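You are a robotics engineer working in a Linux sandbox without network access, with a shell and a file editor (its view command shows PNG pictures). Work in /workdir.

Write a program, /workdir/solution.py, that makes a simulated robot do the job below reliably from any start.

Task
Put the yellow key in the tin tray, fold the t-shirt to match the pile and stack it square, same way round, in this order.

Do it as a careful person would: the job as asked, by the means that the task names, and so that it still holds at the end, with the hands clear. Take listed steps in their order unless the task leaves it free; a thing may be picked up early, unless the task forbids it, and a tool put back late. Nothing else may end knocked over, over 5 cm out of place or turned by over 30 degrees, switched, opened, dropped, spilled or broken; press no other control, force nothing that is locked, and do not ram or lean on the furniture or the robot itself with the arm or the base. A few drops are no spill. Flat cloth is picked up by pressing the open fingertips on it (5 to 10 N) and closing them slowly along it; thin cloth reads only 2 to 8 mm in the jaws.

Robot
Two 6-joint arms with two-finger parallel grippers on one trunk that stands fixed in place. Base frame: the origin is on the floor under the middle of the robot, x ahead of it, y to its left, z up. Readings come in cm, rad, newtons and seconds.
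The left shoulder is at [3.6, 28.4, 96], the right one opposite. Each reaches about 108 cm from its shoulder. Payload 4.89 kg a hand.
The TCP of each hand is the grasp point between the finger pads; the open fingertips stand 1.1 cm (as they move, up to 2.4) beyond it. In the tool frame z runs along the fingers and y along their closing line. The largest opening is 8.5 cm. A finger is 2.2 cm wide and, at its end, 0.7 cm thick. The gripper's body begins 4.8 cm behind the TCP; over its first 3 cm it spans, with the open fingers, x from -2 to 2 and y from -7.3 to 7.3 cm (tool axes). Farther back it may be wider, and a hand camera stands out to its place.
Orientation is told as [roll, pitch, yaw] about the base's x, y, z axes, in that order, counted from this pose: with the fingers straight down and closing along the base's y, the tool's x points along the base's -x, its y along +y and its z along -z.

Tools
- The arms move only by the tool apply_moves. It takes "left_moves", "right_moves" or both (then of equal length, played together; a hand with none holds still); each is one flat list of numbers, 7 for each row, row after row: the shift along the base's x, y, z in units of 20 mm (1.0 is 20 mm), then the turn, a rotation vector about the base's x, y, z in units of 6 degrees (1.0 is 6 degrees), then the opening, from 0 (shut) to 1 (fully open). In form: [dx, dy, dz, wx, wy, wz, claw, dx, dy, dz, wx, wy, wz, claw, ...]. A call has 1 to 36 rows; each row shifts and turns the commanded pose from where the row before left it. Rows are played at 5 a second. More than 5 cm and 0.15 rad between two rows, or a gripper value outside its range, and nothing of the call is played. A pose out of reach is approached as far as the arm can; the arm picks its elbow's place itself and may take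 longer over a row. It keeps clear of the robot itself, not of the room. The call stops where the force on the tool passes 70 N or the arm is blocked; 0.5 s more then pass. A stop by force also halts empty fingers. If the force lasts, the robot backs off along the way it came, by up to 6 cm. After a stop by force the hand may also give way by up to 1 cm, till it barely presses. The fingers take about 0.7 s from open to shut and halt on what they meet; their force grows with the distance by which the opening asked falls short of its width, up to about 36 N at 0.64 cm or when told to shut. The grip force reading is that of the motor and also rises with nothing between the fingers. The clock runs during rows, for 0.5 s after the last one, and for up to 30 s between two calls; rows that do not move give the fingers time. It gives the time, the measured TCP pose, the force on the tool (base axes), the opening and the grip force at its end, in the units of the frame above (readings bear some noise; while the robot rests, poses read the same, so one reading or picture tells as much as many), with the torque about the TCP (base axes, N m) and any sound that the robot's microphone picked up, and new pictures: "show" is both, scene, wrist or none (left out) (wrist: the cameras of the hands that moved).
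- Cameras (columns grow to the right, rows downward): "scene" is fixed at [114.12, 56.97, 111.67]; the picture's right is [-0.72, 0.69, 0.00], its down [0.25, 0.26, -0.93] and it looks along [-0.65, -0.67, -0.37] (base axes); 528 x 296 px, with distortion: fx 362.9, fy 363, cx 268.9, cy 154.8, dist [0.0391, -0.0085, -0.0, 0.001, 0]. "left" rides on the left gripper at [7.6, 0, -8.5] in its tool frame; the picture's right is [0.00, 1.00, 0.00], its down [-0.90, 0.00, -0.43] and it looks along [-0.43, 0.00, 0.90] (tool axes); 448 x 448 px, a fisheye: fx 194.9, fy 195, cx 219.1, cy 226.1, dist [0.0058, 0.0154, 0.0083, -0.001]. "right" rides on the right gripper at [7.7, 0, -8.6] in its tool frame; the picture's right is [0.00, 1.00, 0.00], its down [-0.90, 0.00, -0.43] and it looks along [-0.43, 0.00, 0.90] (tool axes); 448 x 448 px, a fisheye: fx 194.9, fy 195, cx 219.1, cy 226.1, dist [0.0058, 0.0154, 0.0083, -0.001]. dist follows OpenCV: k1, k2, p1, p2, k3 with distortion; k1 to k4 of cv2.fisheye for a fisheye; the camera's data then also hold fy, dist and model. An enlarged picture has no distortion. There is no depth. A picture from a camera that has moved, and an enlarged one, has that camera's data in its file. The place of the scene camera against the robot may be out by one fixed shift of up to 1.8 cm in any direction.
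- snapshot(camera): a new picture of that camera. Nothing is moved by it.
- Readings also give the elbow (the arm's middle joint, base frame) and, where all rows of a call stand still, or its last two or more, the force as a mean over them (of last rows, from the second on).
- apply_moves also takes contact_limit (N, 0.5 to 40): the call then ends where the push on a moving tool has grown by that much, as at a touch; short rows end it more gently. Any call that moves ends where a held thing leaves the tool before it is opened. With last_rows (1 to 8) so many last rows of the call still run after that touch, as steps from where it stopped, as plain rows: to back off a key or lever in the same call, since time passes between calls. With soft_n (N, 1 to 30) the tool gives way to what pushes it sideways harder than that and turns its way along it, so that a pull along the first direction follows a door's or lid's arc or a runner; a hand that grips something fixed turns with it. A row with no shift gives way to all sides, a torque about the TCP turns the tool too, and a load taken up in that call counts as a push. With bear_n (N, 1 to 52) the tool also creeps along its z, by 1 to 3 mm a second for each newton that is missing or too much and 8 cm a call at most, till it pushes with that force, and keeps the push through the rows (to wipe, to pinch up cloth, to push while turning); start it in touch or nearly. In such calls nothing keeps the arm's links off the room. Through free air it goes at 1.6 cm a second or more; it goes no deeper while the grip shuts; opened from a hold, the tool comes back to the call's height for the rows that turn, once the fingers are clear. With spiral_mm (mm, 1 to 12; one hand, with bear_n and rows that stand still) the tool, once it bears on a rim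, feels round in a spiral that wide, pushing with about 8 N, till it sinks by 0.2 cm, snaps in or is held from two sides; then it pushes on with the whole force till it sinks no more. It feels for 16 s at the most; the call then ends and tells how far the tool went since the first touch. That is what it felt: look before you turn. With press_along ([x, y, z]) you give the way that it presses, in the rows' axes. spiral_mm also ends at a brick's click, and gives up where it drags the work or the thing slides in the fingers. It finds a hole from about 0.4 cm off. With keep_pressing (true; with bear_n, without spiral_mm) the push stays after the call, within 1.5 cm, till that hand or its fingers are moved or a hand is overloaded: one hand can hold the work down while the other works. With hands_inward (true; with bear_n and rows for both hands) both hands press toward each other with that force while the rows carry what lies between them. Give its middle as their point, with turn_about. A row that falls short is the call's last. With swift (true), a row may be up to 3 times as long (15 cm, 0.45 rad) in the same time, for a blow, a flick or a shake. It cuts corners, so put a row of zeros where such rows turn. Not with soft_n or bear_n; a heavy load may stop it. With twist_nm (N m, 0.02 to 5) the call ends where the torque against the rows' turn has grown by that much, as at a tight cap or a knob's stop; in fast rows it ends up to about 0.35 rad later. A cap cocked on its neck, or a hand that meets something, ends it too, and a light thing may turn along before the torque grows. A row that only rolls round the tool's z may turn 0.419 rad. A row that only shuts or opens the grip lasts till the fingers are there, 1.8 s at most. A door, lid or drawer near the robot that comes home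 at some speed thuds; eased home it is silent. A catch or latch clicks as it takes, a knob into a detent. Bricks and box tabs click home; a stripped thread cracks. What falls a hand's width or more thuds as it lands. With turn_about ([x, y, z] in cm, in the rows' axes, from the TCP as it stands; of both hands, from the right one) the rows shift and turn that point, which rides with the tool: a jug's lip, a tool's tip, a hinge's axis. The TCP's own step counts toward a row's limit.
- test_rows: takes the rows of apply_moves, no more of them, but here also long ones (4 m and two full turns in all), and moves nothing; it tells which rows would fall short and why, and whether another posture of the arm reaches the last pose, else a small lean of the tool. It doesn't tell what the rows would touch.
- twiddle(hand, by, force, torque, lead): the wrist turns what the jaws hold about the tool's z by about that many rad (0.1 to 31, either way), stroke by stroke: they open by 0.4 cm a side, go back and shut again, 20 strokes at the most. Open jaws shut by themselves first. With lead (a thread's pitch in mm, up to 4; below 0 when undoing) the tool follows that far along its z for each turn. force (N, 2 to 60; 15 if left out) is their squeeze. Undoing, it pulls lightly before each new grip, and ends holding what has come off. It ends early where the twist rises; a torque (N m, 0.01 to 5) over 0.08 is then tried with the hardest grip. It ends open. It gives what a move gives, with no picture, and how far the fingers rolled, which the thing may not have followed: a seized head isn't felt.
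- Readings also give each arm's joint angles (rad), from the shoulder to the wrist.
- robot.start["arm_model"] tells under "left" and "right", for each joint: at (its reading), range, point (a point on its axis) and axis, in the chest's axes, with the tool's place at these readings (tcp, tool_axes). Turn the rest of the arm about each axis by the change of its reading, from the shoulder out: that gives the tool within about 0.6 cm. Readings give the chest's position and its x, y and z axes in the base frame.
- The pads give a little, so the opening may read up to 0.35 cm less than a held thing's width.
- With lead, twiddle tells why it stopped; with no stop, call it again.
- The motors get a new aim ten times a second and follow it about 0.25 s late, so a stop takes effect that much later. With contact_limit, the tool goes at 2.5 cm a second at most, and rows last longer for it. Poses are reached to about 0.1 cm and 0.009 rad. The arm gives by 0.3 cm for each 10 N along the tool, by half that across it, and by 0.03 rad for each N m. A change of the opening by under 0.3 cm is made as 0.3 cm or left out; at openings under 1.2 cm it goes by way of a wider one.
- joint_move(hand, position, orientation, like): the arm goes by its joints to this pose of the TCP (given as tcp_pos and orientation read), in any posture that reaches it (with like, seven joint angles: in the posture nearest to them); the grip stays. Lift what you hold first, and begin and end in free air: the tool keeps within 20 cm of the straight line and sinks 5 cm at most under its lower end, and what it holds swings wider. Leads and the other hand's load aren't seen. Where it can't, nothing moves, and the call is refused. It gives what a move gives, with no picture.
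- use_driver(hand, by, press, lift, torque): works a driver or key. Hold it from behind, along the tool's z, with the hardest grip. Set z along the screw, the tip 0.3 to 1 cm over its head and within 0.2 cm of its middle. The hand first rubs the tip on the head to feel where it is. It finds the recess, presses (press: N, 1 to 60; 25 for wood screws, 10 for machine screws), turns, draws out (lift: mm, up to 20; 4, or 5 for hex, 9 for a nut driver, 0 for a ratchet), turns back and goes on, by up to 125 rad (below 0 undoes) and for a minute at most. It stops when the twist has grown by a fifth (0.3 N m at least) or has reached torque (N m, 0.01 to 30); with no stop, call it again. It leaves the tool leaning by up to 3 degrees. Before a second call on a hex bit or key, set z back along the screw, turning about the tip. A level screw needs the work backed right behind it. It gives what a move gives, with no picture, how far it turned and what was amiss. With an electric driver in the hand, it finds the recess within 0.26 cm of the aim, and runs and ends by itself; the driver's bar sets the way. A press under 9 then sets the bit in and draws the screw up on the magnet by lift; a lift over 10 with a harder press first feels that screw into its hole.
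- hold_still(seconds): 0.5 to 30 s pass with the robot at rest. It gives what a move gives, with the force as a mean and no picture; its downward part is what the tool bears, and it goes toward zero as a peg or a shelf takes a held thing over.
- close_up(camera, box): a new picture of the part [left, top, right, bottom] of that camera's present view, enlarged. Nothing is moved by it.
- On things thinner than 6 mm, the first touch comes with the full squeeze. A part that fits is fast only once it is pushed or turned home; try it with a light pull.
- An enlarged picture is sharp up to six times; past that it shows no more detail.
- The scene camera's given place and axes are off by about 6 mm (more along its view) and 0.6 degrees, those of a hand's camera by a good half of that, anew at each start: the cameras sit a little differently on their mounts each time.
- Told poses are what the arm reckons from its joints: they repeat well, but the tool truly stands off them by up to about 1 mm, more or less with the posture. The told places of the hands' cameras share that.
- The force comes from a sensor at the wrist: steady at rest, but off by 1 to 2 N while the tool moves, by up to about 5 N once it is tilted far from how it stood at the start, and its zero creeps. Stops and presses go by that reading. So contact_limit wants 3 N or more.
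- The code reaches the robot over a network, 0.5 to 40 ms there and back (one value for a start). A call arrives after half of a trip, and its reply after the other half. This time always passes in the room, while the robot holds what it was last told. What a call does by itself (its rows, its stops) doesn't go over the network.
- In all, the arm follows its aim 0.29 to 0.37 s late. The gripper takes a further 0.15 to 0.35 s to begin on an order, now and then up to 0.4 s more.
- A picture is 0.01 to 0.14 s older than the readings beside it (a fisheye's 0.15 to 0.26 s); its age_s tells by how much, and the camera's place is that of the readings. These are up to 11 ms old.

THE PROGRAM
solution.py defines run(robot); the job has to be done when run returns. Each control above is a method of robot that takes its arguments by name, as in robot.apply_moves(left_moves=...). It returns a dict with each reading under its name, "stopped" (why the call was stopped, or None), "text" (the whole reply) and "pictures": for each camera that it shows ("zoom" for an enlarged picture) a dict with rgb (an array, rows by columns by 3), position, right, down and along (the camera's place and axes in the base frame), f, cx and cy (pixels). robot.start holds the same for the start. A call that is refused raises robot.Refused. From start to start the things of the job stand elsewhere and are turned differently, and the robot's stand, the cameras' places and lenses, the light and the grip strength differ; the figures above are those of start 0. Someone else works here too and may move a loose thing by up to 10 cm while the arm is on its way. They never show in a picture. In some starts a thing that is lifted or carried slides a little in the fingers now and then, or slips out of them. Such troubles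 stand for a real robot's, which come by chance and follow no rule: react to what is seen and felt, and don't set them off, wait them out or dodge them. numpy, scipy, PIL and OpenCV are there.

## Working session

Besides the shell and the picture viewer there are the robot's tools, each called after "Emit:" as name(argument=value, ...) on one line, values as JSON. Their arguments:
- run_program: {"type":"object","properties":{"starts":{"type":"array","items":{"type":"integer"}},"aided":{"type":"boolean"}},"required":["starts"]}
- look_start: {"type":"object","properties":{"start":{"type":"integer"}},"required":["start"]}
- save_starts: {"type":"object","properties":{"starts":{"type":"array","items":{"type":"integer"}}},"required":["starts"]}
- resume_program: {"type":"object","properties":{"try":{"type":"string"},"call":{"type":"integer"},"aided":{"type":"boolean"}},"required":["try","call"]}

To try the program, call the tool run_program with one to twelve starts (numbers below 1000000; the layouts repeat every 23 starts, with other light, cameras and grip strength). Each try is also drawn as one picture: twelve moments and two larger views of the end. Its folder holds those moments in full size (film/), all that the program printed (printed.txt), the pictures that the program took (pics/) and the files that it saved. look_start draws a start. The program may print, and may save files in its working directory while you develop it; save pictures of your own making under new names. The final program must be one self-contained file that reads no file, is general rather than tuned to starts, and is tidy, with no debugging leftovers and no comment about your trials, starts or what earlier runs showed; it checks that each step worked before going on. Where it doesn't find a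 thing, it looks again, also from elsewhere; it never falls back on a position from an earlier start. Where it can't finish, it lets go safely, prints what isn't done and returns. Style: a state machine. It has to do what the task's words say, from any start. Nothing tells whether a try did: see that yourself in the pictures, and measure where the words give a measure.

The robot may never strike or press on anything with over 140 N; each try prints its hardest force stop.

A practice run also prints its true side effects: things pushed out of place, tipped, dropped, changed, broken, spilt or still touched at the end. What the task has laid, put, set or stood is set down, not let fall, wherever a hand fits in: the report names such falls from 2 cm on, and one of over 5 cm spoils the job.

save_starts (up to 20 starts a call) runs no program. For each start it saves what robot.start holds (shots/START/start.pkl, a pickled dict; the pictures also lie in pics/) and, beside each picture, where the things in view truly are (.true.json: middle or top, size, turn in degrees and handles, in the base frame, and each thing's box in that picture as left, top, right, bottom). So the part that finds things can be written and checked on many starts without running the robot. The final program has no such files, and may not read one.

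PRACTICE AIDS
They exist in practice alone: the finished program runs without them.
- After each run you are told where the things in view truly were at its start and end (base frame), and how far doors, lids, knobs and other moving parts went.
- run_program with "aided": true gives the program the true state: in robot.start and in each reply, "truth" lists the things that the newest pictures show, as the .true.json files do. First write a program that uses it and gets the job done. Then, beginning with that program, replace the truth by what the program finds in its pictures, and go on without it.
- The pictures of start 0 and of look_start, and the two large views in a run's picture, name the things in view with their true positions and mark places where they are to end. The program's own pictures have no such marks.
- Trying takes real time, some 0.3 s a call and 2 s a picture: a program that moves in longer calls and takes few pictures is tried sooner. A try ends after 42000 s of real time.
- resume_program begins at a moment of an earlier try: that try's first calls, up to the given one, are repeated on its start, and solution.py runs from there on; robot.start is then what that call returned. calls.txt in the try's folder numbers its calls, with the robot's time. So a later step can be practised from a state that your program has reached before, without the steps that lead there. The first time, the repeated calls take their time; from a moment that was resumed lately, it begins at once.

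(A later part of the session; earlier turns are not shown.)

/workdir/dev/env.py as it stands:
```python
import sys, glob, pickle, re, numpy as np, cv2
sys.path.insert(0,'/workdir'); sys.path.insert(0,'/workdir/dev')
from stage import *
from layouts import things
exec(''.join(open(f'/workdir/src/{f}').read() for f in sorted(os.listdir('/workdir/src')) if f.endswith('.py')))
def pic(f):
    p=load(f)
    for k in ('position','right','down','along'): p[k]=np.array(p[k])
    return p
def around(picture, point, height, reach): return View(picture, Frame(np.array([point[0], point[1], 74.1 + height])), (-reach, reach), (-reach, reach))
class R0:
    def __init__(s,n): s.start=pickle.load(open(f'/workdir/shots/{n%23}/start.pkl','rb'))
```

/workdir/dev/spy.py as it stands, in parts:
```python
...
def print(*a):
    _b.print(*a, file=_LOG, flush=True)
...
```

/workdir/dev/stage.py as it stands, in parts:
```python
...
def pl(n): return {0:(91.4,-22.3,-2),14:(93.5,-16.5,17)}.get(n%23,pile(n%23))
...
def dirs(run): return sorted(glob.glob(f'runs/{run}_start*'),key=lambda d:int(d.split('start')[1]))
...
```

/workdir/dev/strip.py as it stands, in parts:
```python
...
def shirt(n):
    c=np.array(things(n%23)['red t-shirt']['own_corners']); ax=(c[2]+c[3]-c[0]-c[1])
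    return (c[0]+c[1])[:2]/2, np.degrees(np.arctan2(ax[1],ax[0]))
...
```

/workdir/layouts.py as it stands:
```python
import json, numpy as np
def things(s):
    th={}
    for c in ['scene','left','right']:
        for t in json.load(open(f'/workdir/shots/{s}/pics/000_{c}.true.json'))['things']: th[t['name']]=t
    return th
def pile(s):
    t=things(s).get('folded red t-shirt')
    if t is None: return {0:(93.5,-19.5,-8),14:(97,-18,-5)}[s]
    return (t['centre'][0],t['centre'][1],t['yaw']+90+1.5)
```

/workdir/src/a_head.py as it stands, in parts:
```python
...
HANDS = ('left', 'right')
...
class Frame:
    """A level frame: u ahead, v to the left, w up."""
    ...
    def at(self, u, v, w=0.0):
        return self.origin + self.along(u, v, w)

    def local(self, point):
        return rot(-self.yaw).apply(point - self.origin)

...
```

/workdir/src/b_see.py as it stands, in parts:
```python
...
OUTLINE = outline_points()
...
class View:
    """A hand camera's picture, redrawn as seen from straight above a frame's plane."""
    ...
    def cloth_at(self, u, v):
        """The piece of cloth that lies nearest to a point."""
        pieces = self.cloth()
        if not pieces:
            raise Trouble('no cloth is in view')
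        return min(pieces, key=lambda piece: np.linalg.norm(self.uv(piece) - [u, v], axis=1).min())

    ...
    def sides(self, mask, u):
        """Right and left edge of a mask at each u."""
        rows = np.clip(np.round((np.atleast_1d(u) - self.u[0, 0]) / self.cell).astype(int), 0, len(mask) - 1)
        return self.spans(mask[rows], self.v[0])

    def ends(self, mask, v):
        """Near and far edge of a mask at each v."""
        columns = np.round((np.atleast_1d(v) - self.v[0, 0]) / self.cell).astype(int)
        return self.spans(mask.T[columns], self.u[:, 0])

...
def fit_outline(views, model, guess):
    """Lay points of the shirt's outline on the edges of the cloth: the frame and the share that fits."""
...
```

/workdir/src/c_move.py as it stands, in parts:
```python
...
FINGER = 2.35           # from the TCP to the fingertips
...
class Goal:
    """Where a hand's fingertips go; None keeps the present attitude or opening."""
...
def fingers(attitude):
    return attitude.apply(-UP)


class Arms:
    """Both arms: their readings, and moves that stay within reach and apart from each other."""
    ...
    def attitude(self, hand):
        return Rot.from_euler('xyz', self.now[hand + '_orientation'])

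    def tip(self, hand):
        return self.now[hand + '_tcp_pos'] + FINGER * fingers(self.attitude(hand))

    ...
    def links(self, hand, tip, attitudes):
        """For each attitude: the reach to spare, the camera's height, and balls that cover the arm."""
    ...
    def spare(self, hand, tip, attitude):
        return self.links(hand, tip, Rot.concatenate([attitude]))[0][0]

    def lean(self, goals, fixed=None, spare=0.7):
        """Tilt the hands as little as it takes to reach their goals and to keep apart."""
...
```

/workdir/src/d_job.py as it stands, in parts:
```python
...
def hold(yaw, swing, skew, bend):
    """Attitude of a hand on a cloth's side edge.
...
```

View /workdir/view/a.png

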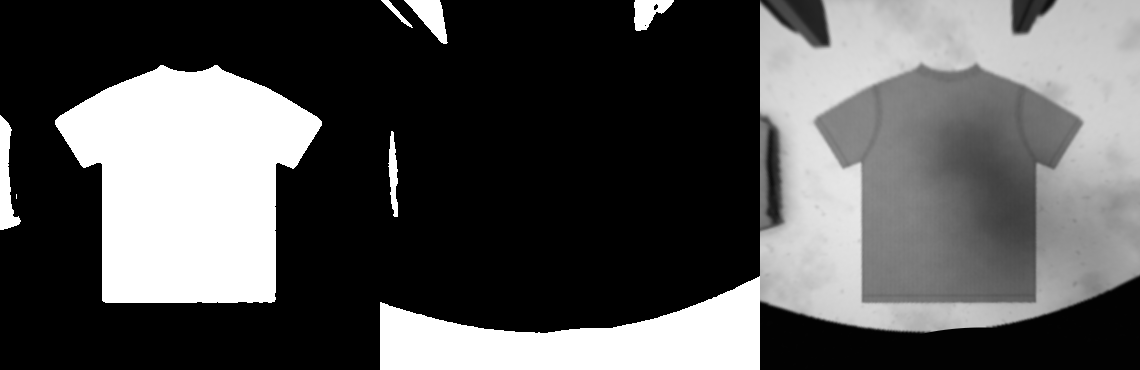

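```bash
cd /workdir; cat > /tmp/t.py <<'E'
exec(open('/workdir/dev/env.py').read())
# error of the left camera's view of the flat shirt: outline points fitted with a free scale and per-axis stretch
ims=[]
for d in dirs('011')+dirs('010'):
    n=int(d.split('start')[1])
    fs=[f for f in sorted(glob.glob(d+'/pics/*left.png'))[2:] if pic(f)['position'][2]>110]
    if not fs: continue
    p=pic(fs[0]); o,y=shirt(n); F=Frame(np.array([*o,74.6]),y)
    v=View(p,F,(-12,62),(-38,38)); fr,sh=fit_outline([v],OUTLINE,F)
    m=v.cloth_at(25,0); r,l=v.sides(m,[3,15,26]); a,b=v.ends(m,[-12,0,12])
    print(d[5:],np.round(p['position'],0),'fit',np.round(F.local(fr.origin)[:2],1),round(fr.yaw-y,1),round(sh,2),'sides',r.round(1),l.round(1),'hem',a.round(1),'top',b.round(1))
E
python3 /tmp/t.py
```

```text
011_start0 [ 79.  21. 114.] fit [-0.2 -1.3] 0.5 0.58 sides [-18.5 -18.5 -18.5] [16.5 16.7 16.7] hem [0.9 0.9 0.9] top [46.5 47.7 45.7]
011_start1 [ 77.  21. 114.] fit [-0.6 -0. ] -0.2 0.99 sides [-18.1 -18.1 -18.1] [18.1 17.9 17.9] hem [-0.3 -0.3 -0.3] top [46.1 47.5 46.1]
011_start4 [ 69.  21. 114.] fit [-0.2 -0.2] -0.1 1.0 sides [-18.3 -18.3 -18.3] [17.9 17.9 17.7] hem [-0.1  0.1  0.1] top [46.5 47.9 46.3]
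011_start5 [ 79.  40. 114.] fit [ 0.1 -0.2] -0.2 0.97 sides [-18.1 -18.1 -18.1] [17.9 17.7 17.7] hem [0.3 0.5 0.5] top [46.7 48.1 46.5]
011_start7 [ 76.  28. 114.] fit [-0.3  0.3] -0.2 0.97 sides [-17.7 -17.7 -17.7] [18.3 18.1 18.1] hem [-0.1  0.1  0.1] top [46.1 47.7 46.3]
011_start10 [ 73.  26. 114.] fit [-1.1  0.7] -0.2 1.0 sides [-17.5 -17.5 -17.5] [18.9 18.7 18.7] hem [-0.9 -0.9 -0.9] top [45.3 47.1 45.9]
011_start12 [ 72.  34. 114.] fit [-0.3 -0. ] 0.2 0.97 sides [-17.9 -17.9 -17.9] [17.9 18.1 18.1] hem [0.1 0.1 0.1] top [46.3 47.7 46.3]
011_start13 [ 82.  27. 114.] fit [0.2 0.2] 0.1 0.97 sides [-17.7 -17.7 -17.7] [17.9 18.1 18.1] hem [0.7 0.5 0.5] top [46.5 48.1 46.7]
011_start16 [ 66.  21. 114.] fit [-1.  -0.3] 0.4 1.0 sides [-18.3 -18.3 -18.1] [17.9 17.9 18.1] hem [-0.7 -0.9 -0.9] top [45.7 47.3 45.5]
011_start17 [ 74.  20. 114.] fit [-0.6  0.2] -0.1 0.99 sides [-17.7 -17.7 -17.9] [18.3 18.1 18.1] hem [-0.3 -0.3 -0.3] top [45.9 47.5 46.1]
011_start21 [ 67.  24. 114.] fit [-0.4  0. ] -0.1 0.98 sides [-18.1 -18.1 -18.3] [18.3 18.3 18.1] hem [-0.5 -0.5 -0.5] top [46.5 47.9 46.5]
010_start5 [ 82.  39. 114.] fit [ 0.1 -0.1] -0.3 0.93 sides [-17.9 -18.1 -18.1] [17.9 17.7 17.7] hem [0.5 0.5 0.5] top [46.7 48.1 46.5]
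010_start16 [ 70.  21. 114.] fit [-0.9 -0.2] 0.4 0.82 sides [-18.3 -18.3 -18.1] [17.9 18.1 18.1] hem [-0.7 -0.9 -0.5] top [45.9 47.3 45.7]
010_start17 [ 78.  20. 114.] fit [-0.5  0.2] -0.2 0.92 sides [-17.7 -17.7 -17.9] [18.1 18.1 18.1] hem [ 0.3 -0.1 -0.1] top [46.1 47.7 46.1]
```

```bash
cd /workdir; cat > /tmp/t.py <<'E'
exec(open('/workdir/dev/env.py').read())
A=Arms(R0(16)); A.floor=74; print(A.base)
def parts(l,r):
    L={h:A.links(h,g.tip,Rot.concatenate([g.attitude])) for h,g in (('left',l),('right',r))}
    D=cdist(L['left'][2][0],L['right'][2][0])-L['left'][3][:,None]-L['right'][3]
    k=np.unravel_index(D.argmin(),D.shape); return round(D.min(),1),tuple(map(int,k)),round(L['left'][0][0],1),round(L['right'][0][0],1)
def G(p,o):
    R=Rot.from_euler('xyz',o,degrees=True); return Goal(np.array(p)+FINGER*fingers(R),R)
print(parts(G([69.0,-22.9,105.1],[-4,-34,15]),G([86,-20,105.5],[5,2,13])))
pile=Frame(np.array([80.1,-27.8,78.2]),13.9)
for v,w in ((4,24.8),(-4,24.5),(-12,23.3)):
    g=A.lean({h:Goal(pile.at(u,v,w),hold(pile.yaw,0,s,0)) for h,u,s in (('left',-8.7,35),('right',7.8,0))})
    print(v,parts(g['left'],g['right']),[(np.round(x.tip,1),np.round(x.attitude.as_euler('xyz',degrees=True))) for x in g.values()])
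for n in (13,17,18,0,14,21):
    p=pl(n); pile=Frame(np.array([p[0],p[1],78.2]),p[2])
    for u in (-8.8,-10.3):
      res=[]
      for two in (0,1):
        for v in np.arange(-15,5,0.5):
            goals={h:Goal(pile.at(uu,v,21),hold(pile.yaw,0,s,0)) for h,uu,s in (('left',u,35),('right',7.8,0))[:1+two]}
            g=A.lean(goals)
            if A.spare('left',g['left'].tip,g['left'].attitude)>0.3: break
        res.append((float(v),np.round(fingers(g['left'].attitude),2).tolist()))
      print(n,u,res)
E
python3 /tmp/t.py; grep -n "left_elbow\|short" runs/011_start16/log.txt | cut -c1-200
```

```text
{'left': array([ 6.  , 42.  , 95.99]), 'right': array([  6.  , -42.  ,  95.99])}
(np.float64(3.5), (7, 20), np.float64(4.6), np.float64(1.4))
4 (np.float64(1.7), (7, 19), np.float64(3.0), np.float64(2.2)) [(array([ 70.7, -26. , 103. ]), array([ -9., -33.,  19.])), (array([ 86.7, -22. , 103. ]), array([ 0.,  0., 14.]))]
-4 (np.float64(3.0), (7, 20), np.float64(1.0), np.float64(2.0)) [(array([ 72.6, -33.8, 102.7]), array([-26., -35.,  29.])), (array([ 88.6, -29.8, 102.7]), array([ 0.,  0., 14.]))]
-12 (np.float64(9.3), (0, 6), np.float64(0.8), np.float64(1.4)) [(array([ 74.5, -41.5, 101.5]), array([-53., -14.,  38.])), (array([ 90.6, -37.6, 101.5]), array([ 0.,  0., 14.]))]
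13 -8.8 [(-8.5, [0.65, -0.67, -0.35]), (-8.5, [0.65, -0.67, -0.35])]
13 -10.3 [(-10.5, [0.61, -0.71, -0.34]), (-10.5, [0.61, -0.71, -0.34])]
17 -8.8 [(-6.0, [0.71, -0.59, -0.38]), (-6.0, [0.71, -0.59, -0.38])]
17 -10.3 [(-7.5, [0.71, -0.59, -0.38]), (-7.5, [0.71, -0.59, -0.38])]
18 -8.8 [(-9.0, [0.66, -0.65, -0.36]), (-9.0, [0.66, -0.65, -0.36])]
18 -10.3 [(-10.5, [0.66, -0.65, -0.36]), (-10.5, [0.66, -0.65, -0.36])]
0 -8.8 [(-15.0, [0.62, -0.61, -0.5]), (-15.0, [0.62, -0.61, -0.5])]
0 -10.3 [(-15.0, [0.72, -0.46, -0.52]), (-15.0, [0.72, -0.46, -0.52])]
14 -8.8 [(-12.0, [0.74, -0.51, -0.44]), (-12.0, [0.74, -0.51, -0.44])]
14 -10.3 [(-13.0, [0.74, -0.51, -0.44]), (-13.0, [0.74, -0.51, -0.44])]
21 -8.8 [(-12.0, [0.71, -0.57, -0.41]), (-12.0, [0.71, -0.57, -0.41])]
21 -10.3 [(-13.0, [0.71, -0.57, -0.41]), (-13.0, [0.71, -0.57, -0.41])]
87:start -12.099999999999959 short 0
96:left_elbow: [29.61, 18.08, 
```

```bash
cd /workdir; cp solution.py /tmp/keep.py; cat src/a_head.py src/b_see.py src/c_move.py src/d_job.py > solution.py; cat >> solution.py <<'E'

def run(robot):
    A = Arms(robot); A.floor = 74
    log = open('log.txt', 'w')
    def rows(stops):
        out = {}
        for h in HANDS:
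            old = Goal(A.tip(h), A.attitude(h)); r = []
            for s in stops:
                new = s[h]
                r += [*(new.tip - old.tip - FINGER * (fingers(new.attitude) - fingers(old.attitude))) / 2, *(new.attitude * old.attitude.inv()).as_rotvec(degrees=True) / 6, 0.05]
                old = new
            out[h + '_moves'] = r
        return out
    def gap(s):
        L = {h: A.links(h, s[h].tip, Rot.concatenate([s[h].attitude])) for h in HANDS}
        D = cdist(L['left'][2][0], L['right'][2][0]) - L['left'][3][:, None] - L['right'][3]
        return round(float(D.min()), 1), tuple(map(int, np.unravel_index(D.argmin(), D.shape)))
    for px, py, ps in ((80.1, -27.8, 13.9), (82, -28, 12), (80.5, -17, -11), (82, -17, 6), (83, -7, -10), (86, -23, -17), (93.7, -27.3, 6), (88, -25, -25)):
        pile = Frame(np.array([px, py, 78.2]), ps)
        stops = []
        for v in np.arange(30, -8, -1.5):
            stops.append(A.lean({h: Goal(pile.at(u, v, 24), hold(pile.yaw, 0, s, 0)) for h, u, s in (('left', -8.7, 35), ('right', 7.8, 0))}))
        t = robot.test_rows(**rows(stops))
        print((px, py, ps), [gap(s) for s in stops[::2]], file=log)
        print('   ', t['text'][:700].replace('\n', ' '), file=log, flush=True)
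E
```

```text
(no output)
```

Emit:
run_program(starts=[16])

```text
start 16: the program ran to its end; ended at 5 s after 8 calls; force stops 0; side effects: none; picture: runs/012_start16/film.png
truly, at the start (base frame, cm): yellow key middle [54.5, -4.2, 74.9], turned 170.0 degrees; key tray top [55.0, -27.0, 74.4], turned -90.0 degrees; red t-shirt middle [76.1, 20.8, 74.2], its own corners (two of the hem, then the upper outer ends) [[50.3, 2.3, 74.2], [50.0, 38.8, 74.3], [88.5, 48.4, 74.3], [89.1, -6.5, 74.3]], the middle of its top edge [98.5, 21.0, 74.2], 100% lying open; tin tray middle [55.0, -27.0, 75.1], turned -90.0 degrees; folded red t-shirt middle [80.1, -27.6, 77.1], turned -76.0 degrees; folded red t-shirt middle [80.3, -27.7, 75.0], turned -79.0 degrees
truly, at the end (base frame, cm): yellow key middle [54.5, -4.2, 74.9], turned 170.0 degrees; key tray top [55.0, -27.0, 74.4], turned -90.0 degrees; red t-shirt middle [76.1, 20.8, 74.2], its own corners (two of the hem, then the upper outer ends) [[50.3, 2.3, 74.2], [50.0, 38.8, 74.3], [88.5, 48.4, 74.3], [89.1, -6.5, 74.3]], the middle of its top edge [98.5, 21.0, 74.2], 100% lying open; tin tray middle [55.0, -27.0, 75.1], turned -90.0 degrees; folded red t-shirt middle [80.1, -27.6, 77.1], turned -76.0 degrees; folded red t-shirt middle [80.3, -27.7, 75.0], turned -79.0 degrees
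```

```bash
cd /workdir; cp /tmp/keep.py solution.py; cut -c1-800 runs/012_start16/log.txt
```

```text
(80.1, -27.8, 13.9) [(7.2, (0, 6)), (6.7, (7, 19)), (7.3, (7, 19)), (5.2, (7, 19)), (4.0, (7, 19)), (2.9, (7, 19)), (1.8, (5, 20)), (1.6, (5, 20)), (2.1, (7, 19)), (2.1, (5, 20)), (1.7, (7, 19)), (2.0, (7, 20)), (3.8, (7, 20))]
    left hand would fall short: row 22, 26 (row 22: the arm would meet the other arm; short by 0.7 cm and 0.052 rad; no clear posture reaches the last pose from here) right hand would fall short: row 23, 26 (row 23: the arm would meet the other arm; short by 1.3 cm and 0.07 rad; another posture of the arm reaches the last pose)
(82, -28, 12) [(6.1, (2, 10)), (6.3, (2, 10)), (7.2, (0, 6)), (6.4, (7, 19)), (4.2, (7, 19)), (3.1, (7, 19)), (3.6, (7, 19)), (2.5, (7, 19)), (1.8, (7, 19)), (1.7, (7, 20)), (2.0, (7, 20)), (3.7, (7, 20)), (4.7, (5, 21))]
    left hand would fall short: row 16, 18, 19, 20 (row 16: the arm would meet the other arm; short by 1.3 cm and 0.0 rad; no clear posture reaches the last pose from here) right hand would fall short: row 17, 18 (row 17: the arm would meet the other arm; short by 1.3 cm and 0.07 rad; another posture of the arm reaches the last pose)
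(80.5, -17, -11) [(5.5, (0, 6)), (5.9, (0, 6)), (5.4, (0, 6)), (5.7, (0, 6)), (6.1, (0, 6)), (5.7, (0, 6)), (6.2, (0, 6)), (6.8, (0, 6)), (6.6, (0, 6)), (7.3, (0, 6)), (7.3, (0, 6)), (8.1, (0, 6)), (8.1, (0, 6))]
    every row is in reach
(82, -17, 6) [(4.2, (2, 10)), (5.2, (2, 10)), (4.2, (2, 10)), (3.4, (2, 10)), (2.8, (2, 10)), (4.5, (2, 10)), (6.4, (2, 10)), (6.2, (2, 10)), (6.2, (2, 10)), (5.6, (7, 19)), (5.9, (7, 19)), (3.7, (7, 19)), (2.6, (7, 19))]
    every row is in reach
(83, -7, -10) [(8.7, (0, 2)), (7.0, (0, 6)), (6.4, (0, 6)), (5.6, (0, 6)), (5.2, (0, 6)), (5.2, (0, 6)), (5.2, (0, 6)), (5.4, (0, 6)), (5.8, (0, 6)), (4.9, (2, 10)), (6.0, (0, 6)), (6.8, (0, 6)), (6.6, (0, 6))]
    every row is in reach
(86, -23, -17) [(6.5, (0, 6)), (6.1, (0, 6)), (5.7, (0, 6)), (5.8, (0, 6)), (5.6, (0, 6)), (5.9, (0, 6)), (5.4, (0, 6)), (5.8, (0, 6)), (6.6, (0, 6)), (6.1, (0, 6)), (6.7, (0, 6)), (6.7, (0, 6)), (7.4, (0, 6))]
    every row is in reach
(93.7, -27.3, 6) [(1.8, (1, 10)), (1.8, (2, 10)), (1.7, (1, 10)), (2.2, (2, 10)), (1.5, (2, 10)), (2.0, (2, 10)), (1.6, (2, 10)), (1.5, (2, 10)), (1.5, (2, 10)), (2.8, (2, 10)), (4.3, (1, 10)), (4.8, (1, 10)), (7.1, (1, 10))]
    left hand would fall short: row 26 (row 26: joint 3 at its end (1 is at the shoulder); short by 0.9 cm and 0.0 rad; no clear posture reaches the last pose from here)
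(88, -25, -25) [(8.3, (0, 6)), (7.0, (0, 6)), (6.1, (0, 6)), (5.8, (0, 6)), (5.5, (0, 6)), (5.2, (0, 6)), (5.4, (0, 6)), (5.6, (0, 6)), (6.0, (0, 6)), (6.9, (0, 6)), (6.2, (0, 6)), (6.8, (0, 6)), (7.4, (0, 6))]
    every row is in reach
```

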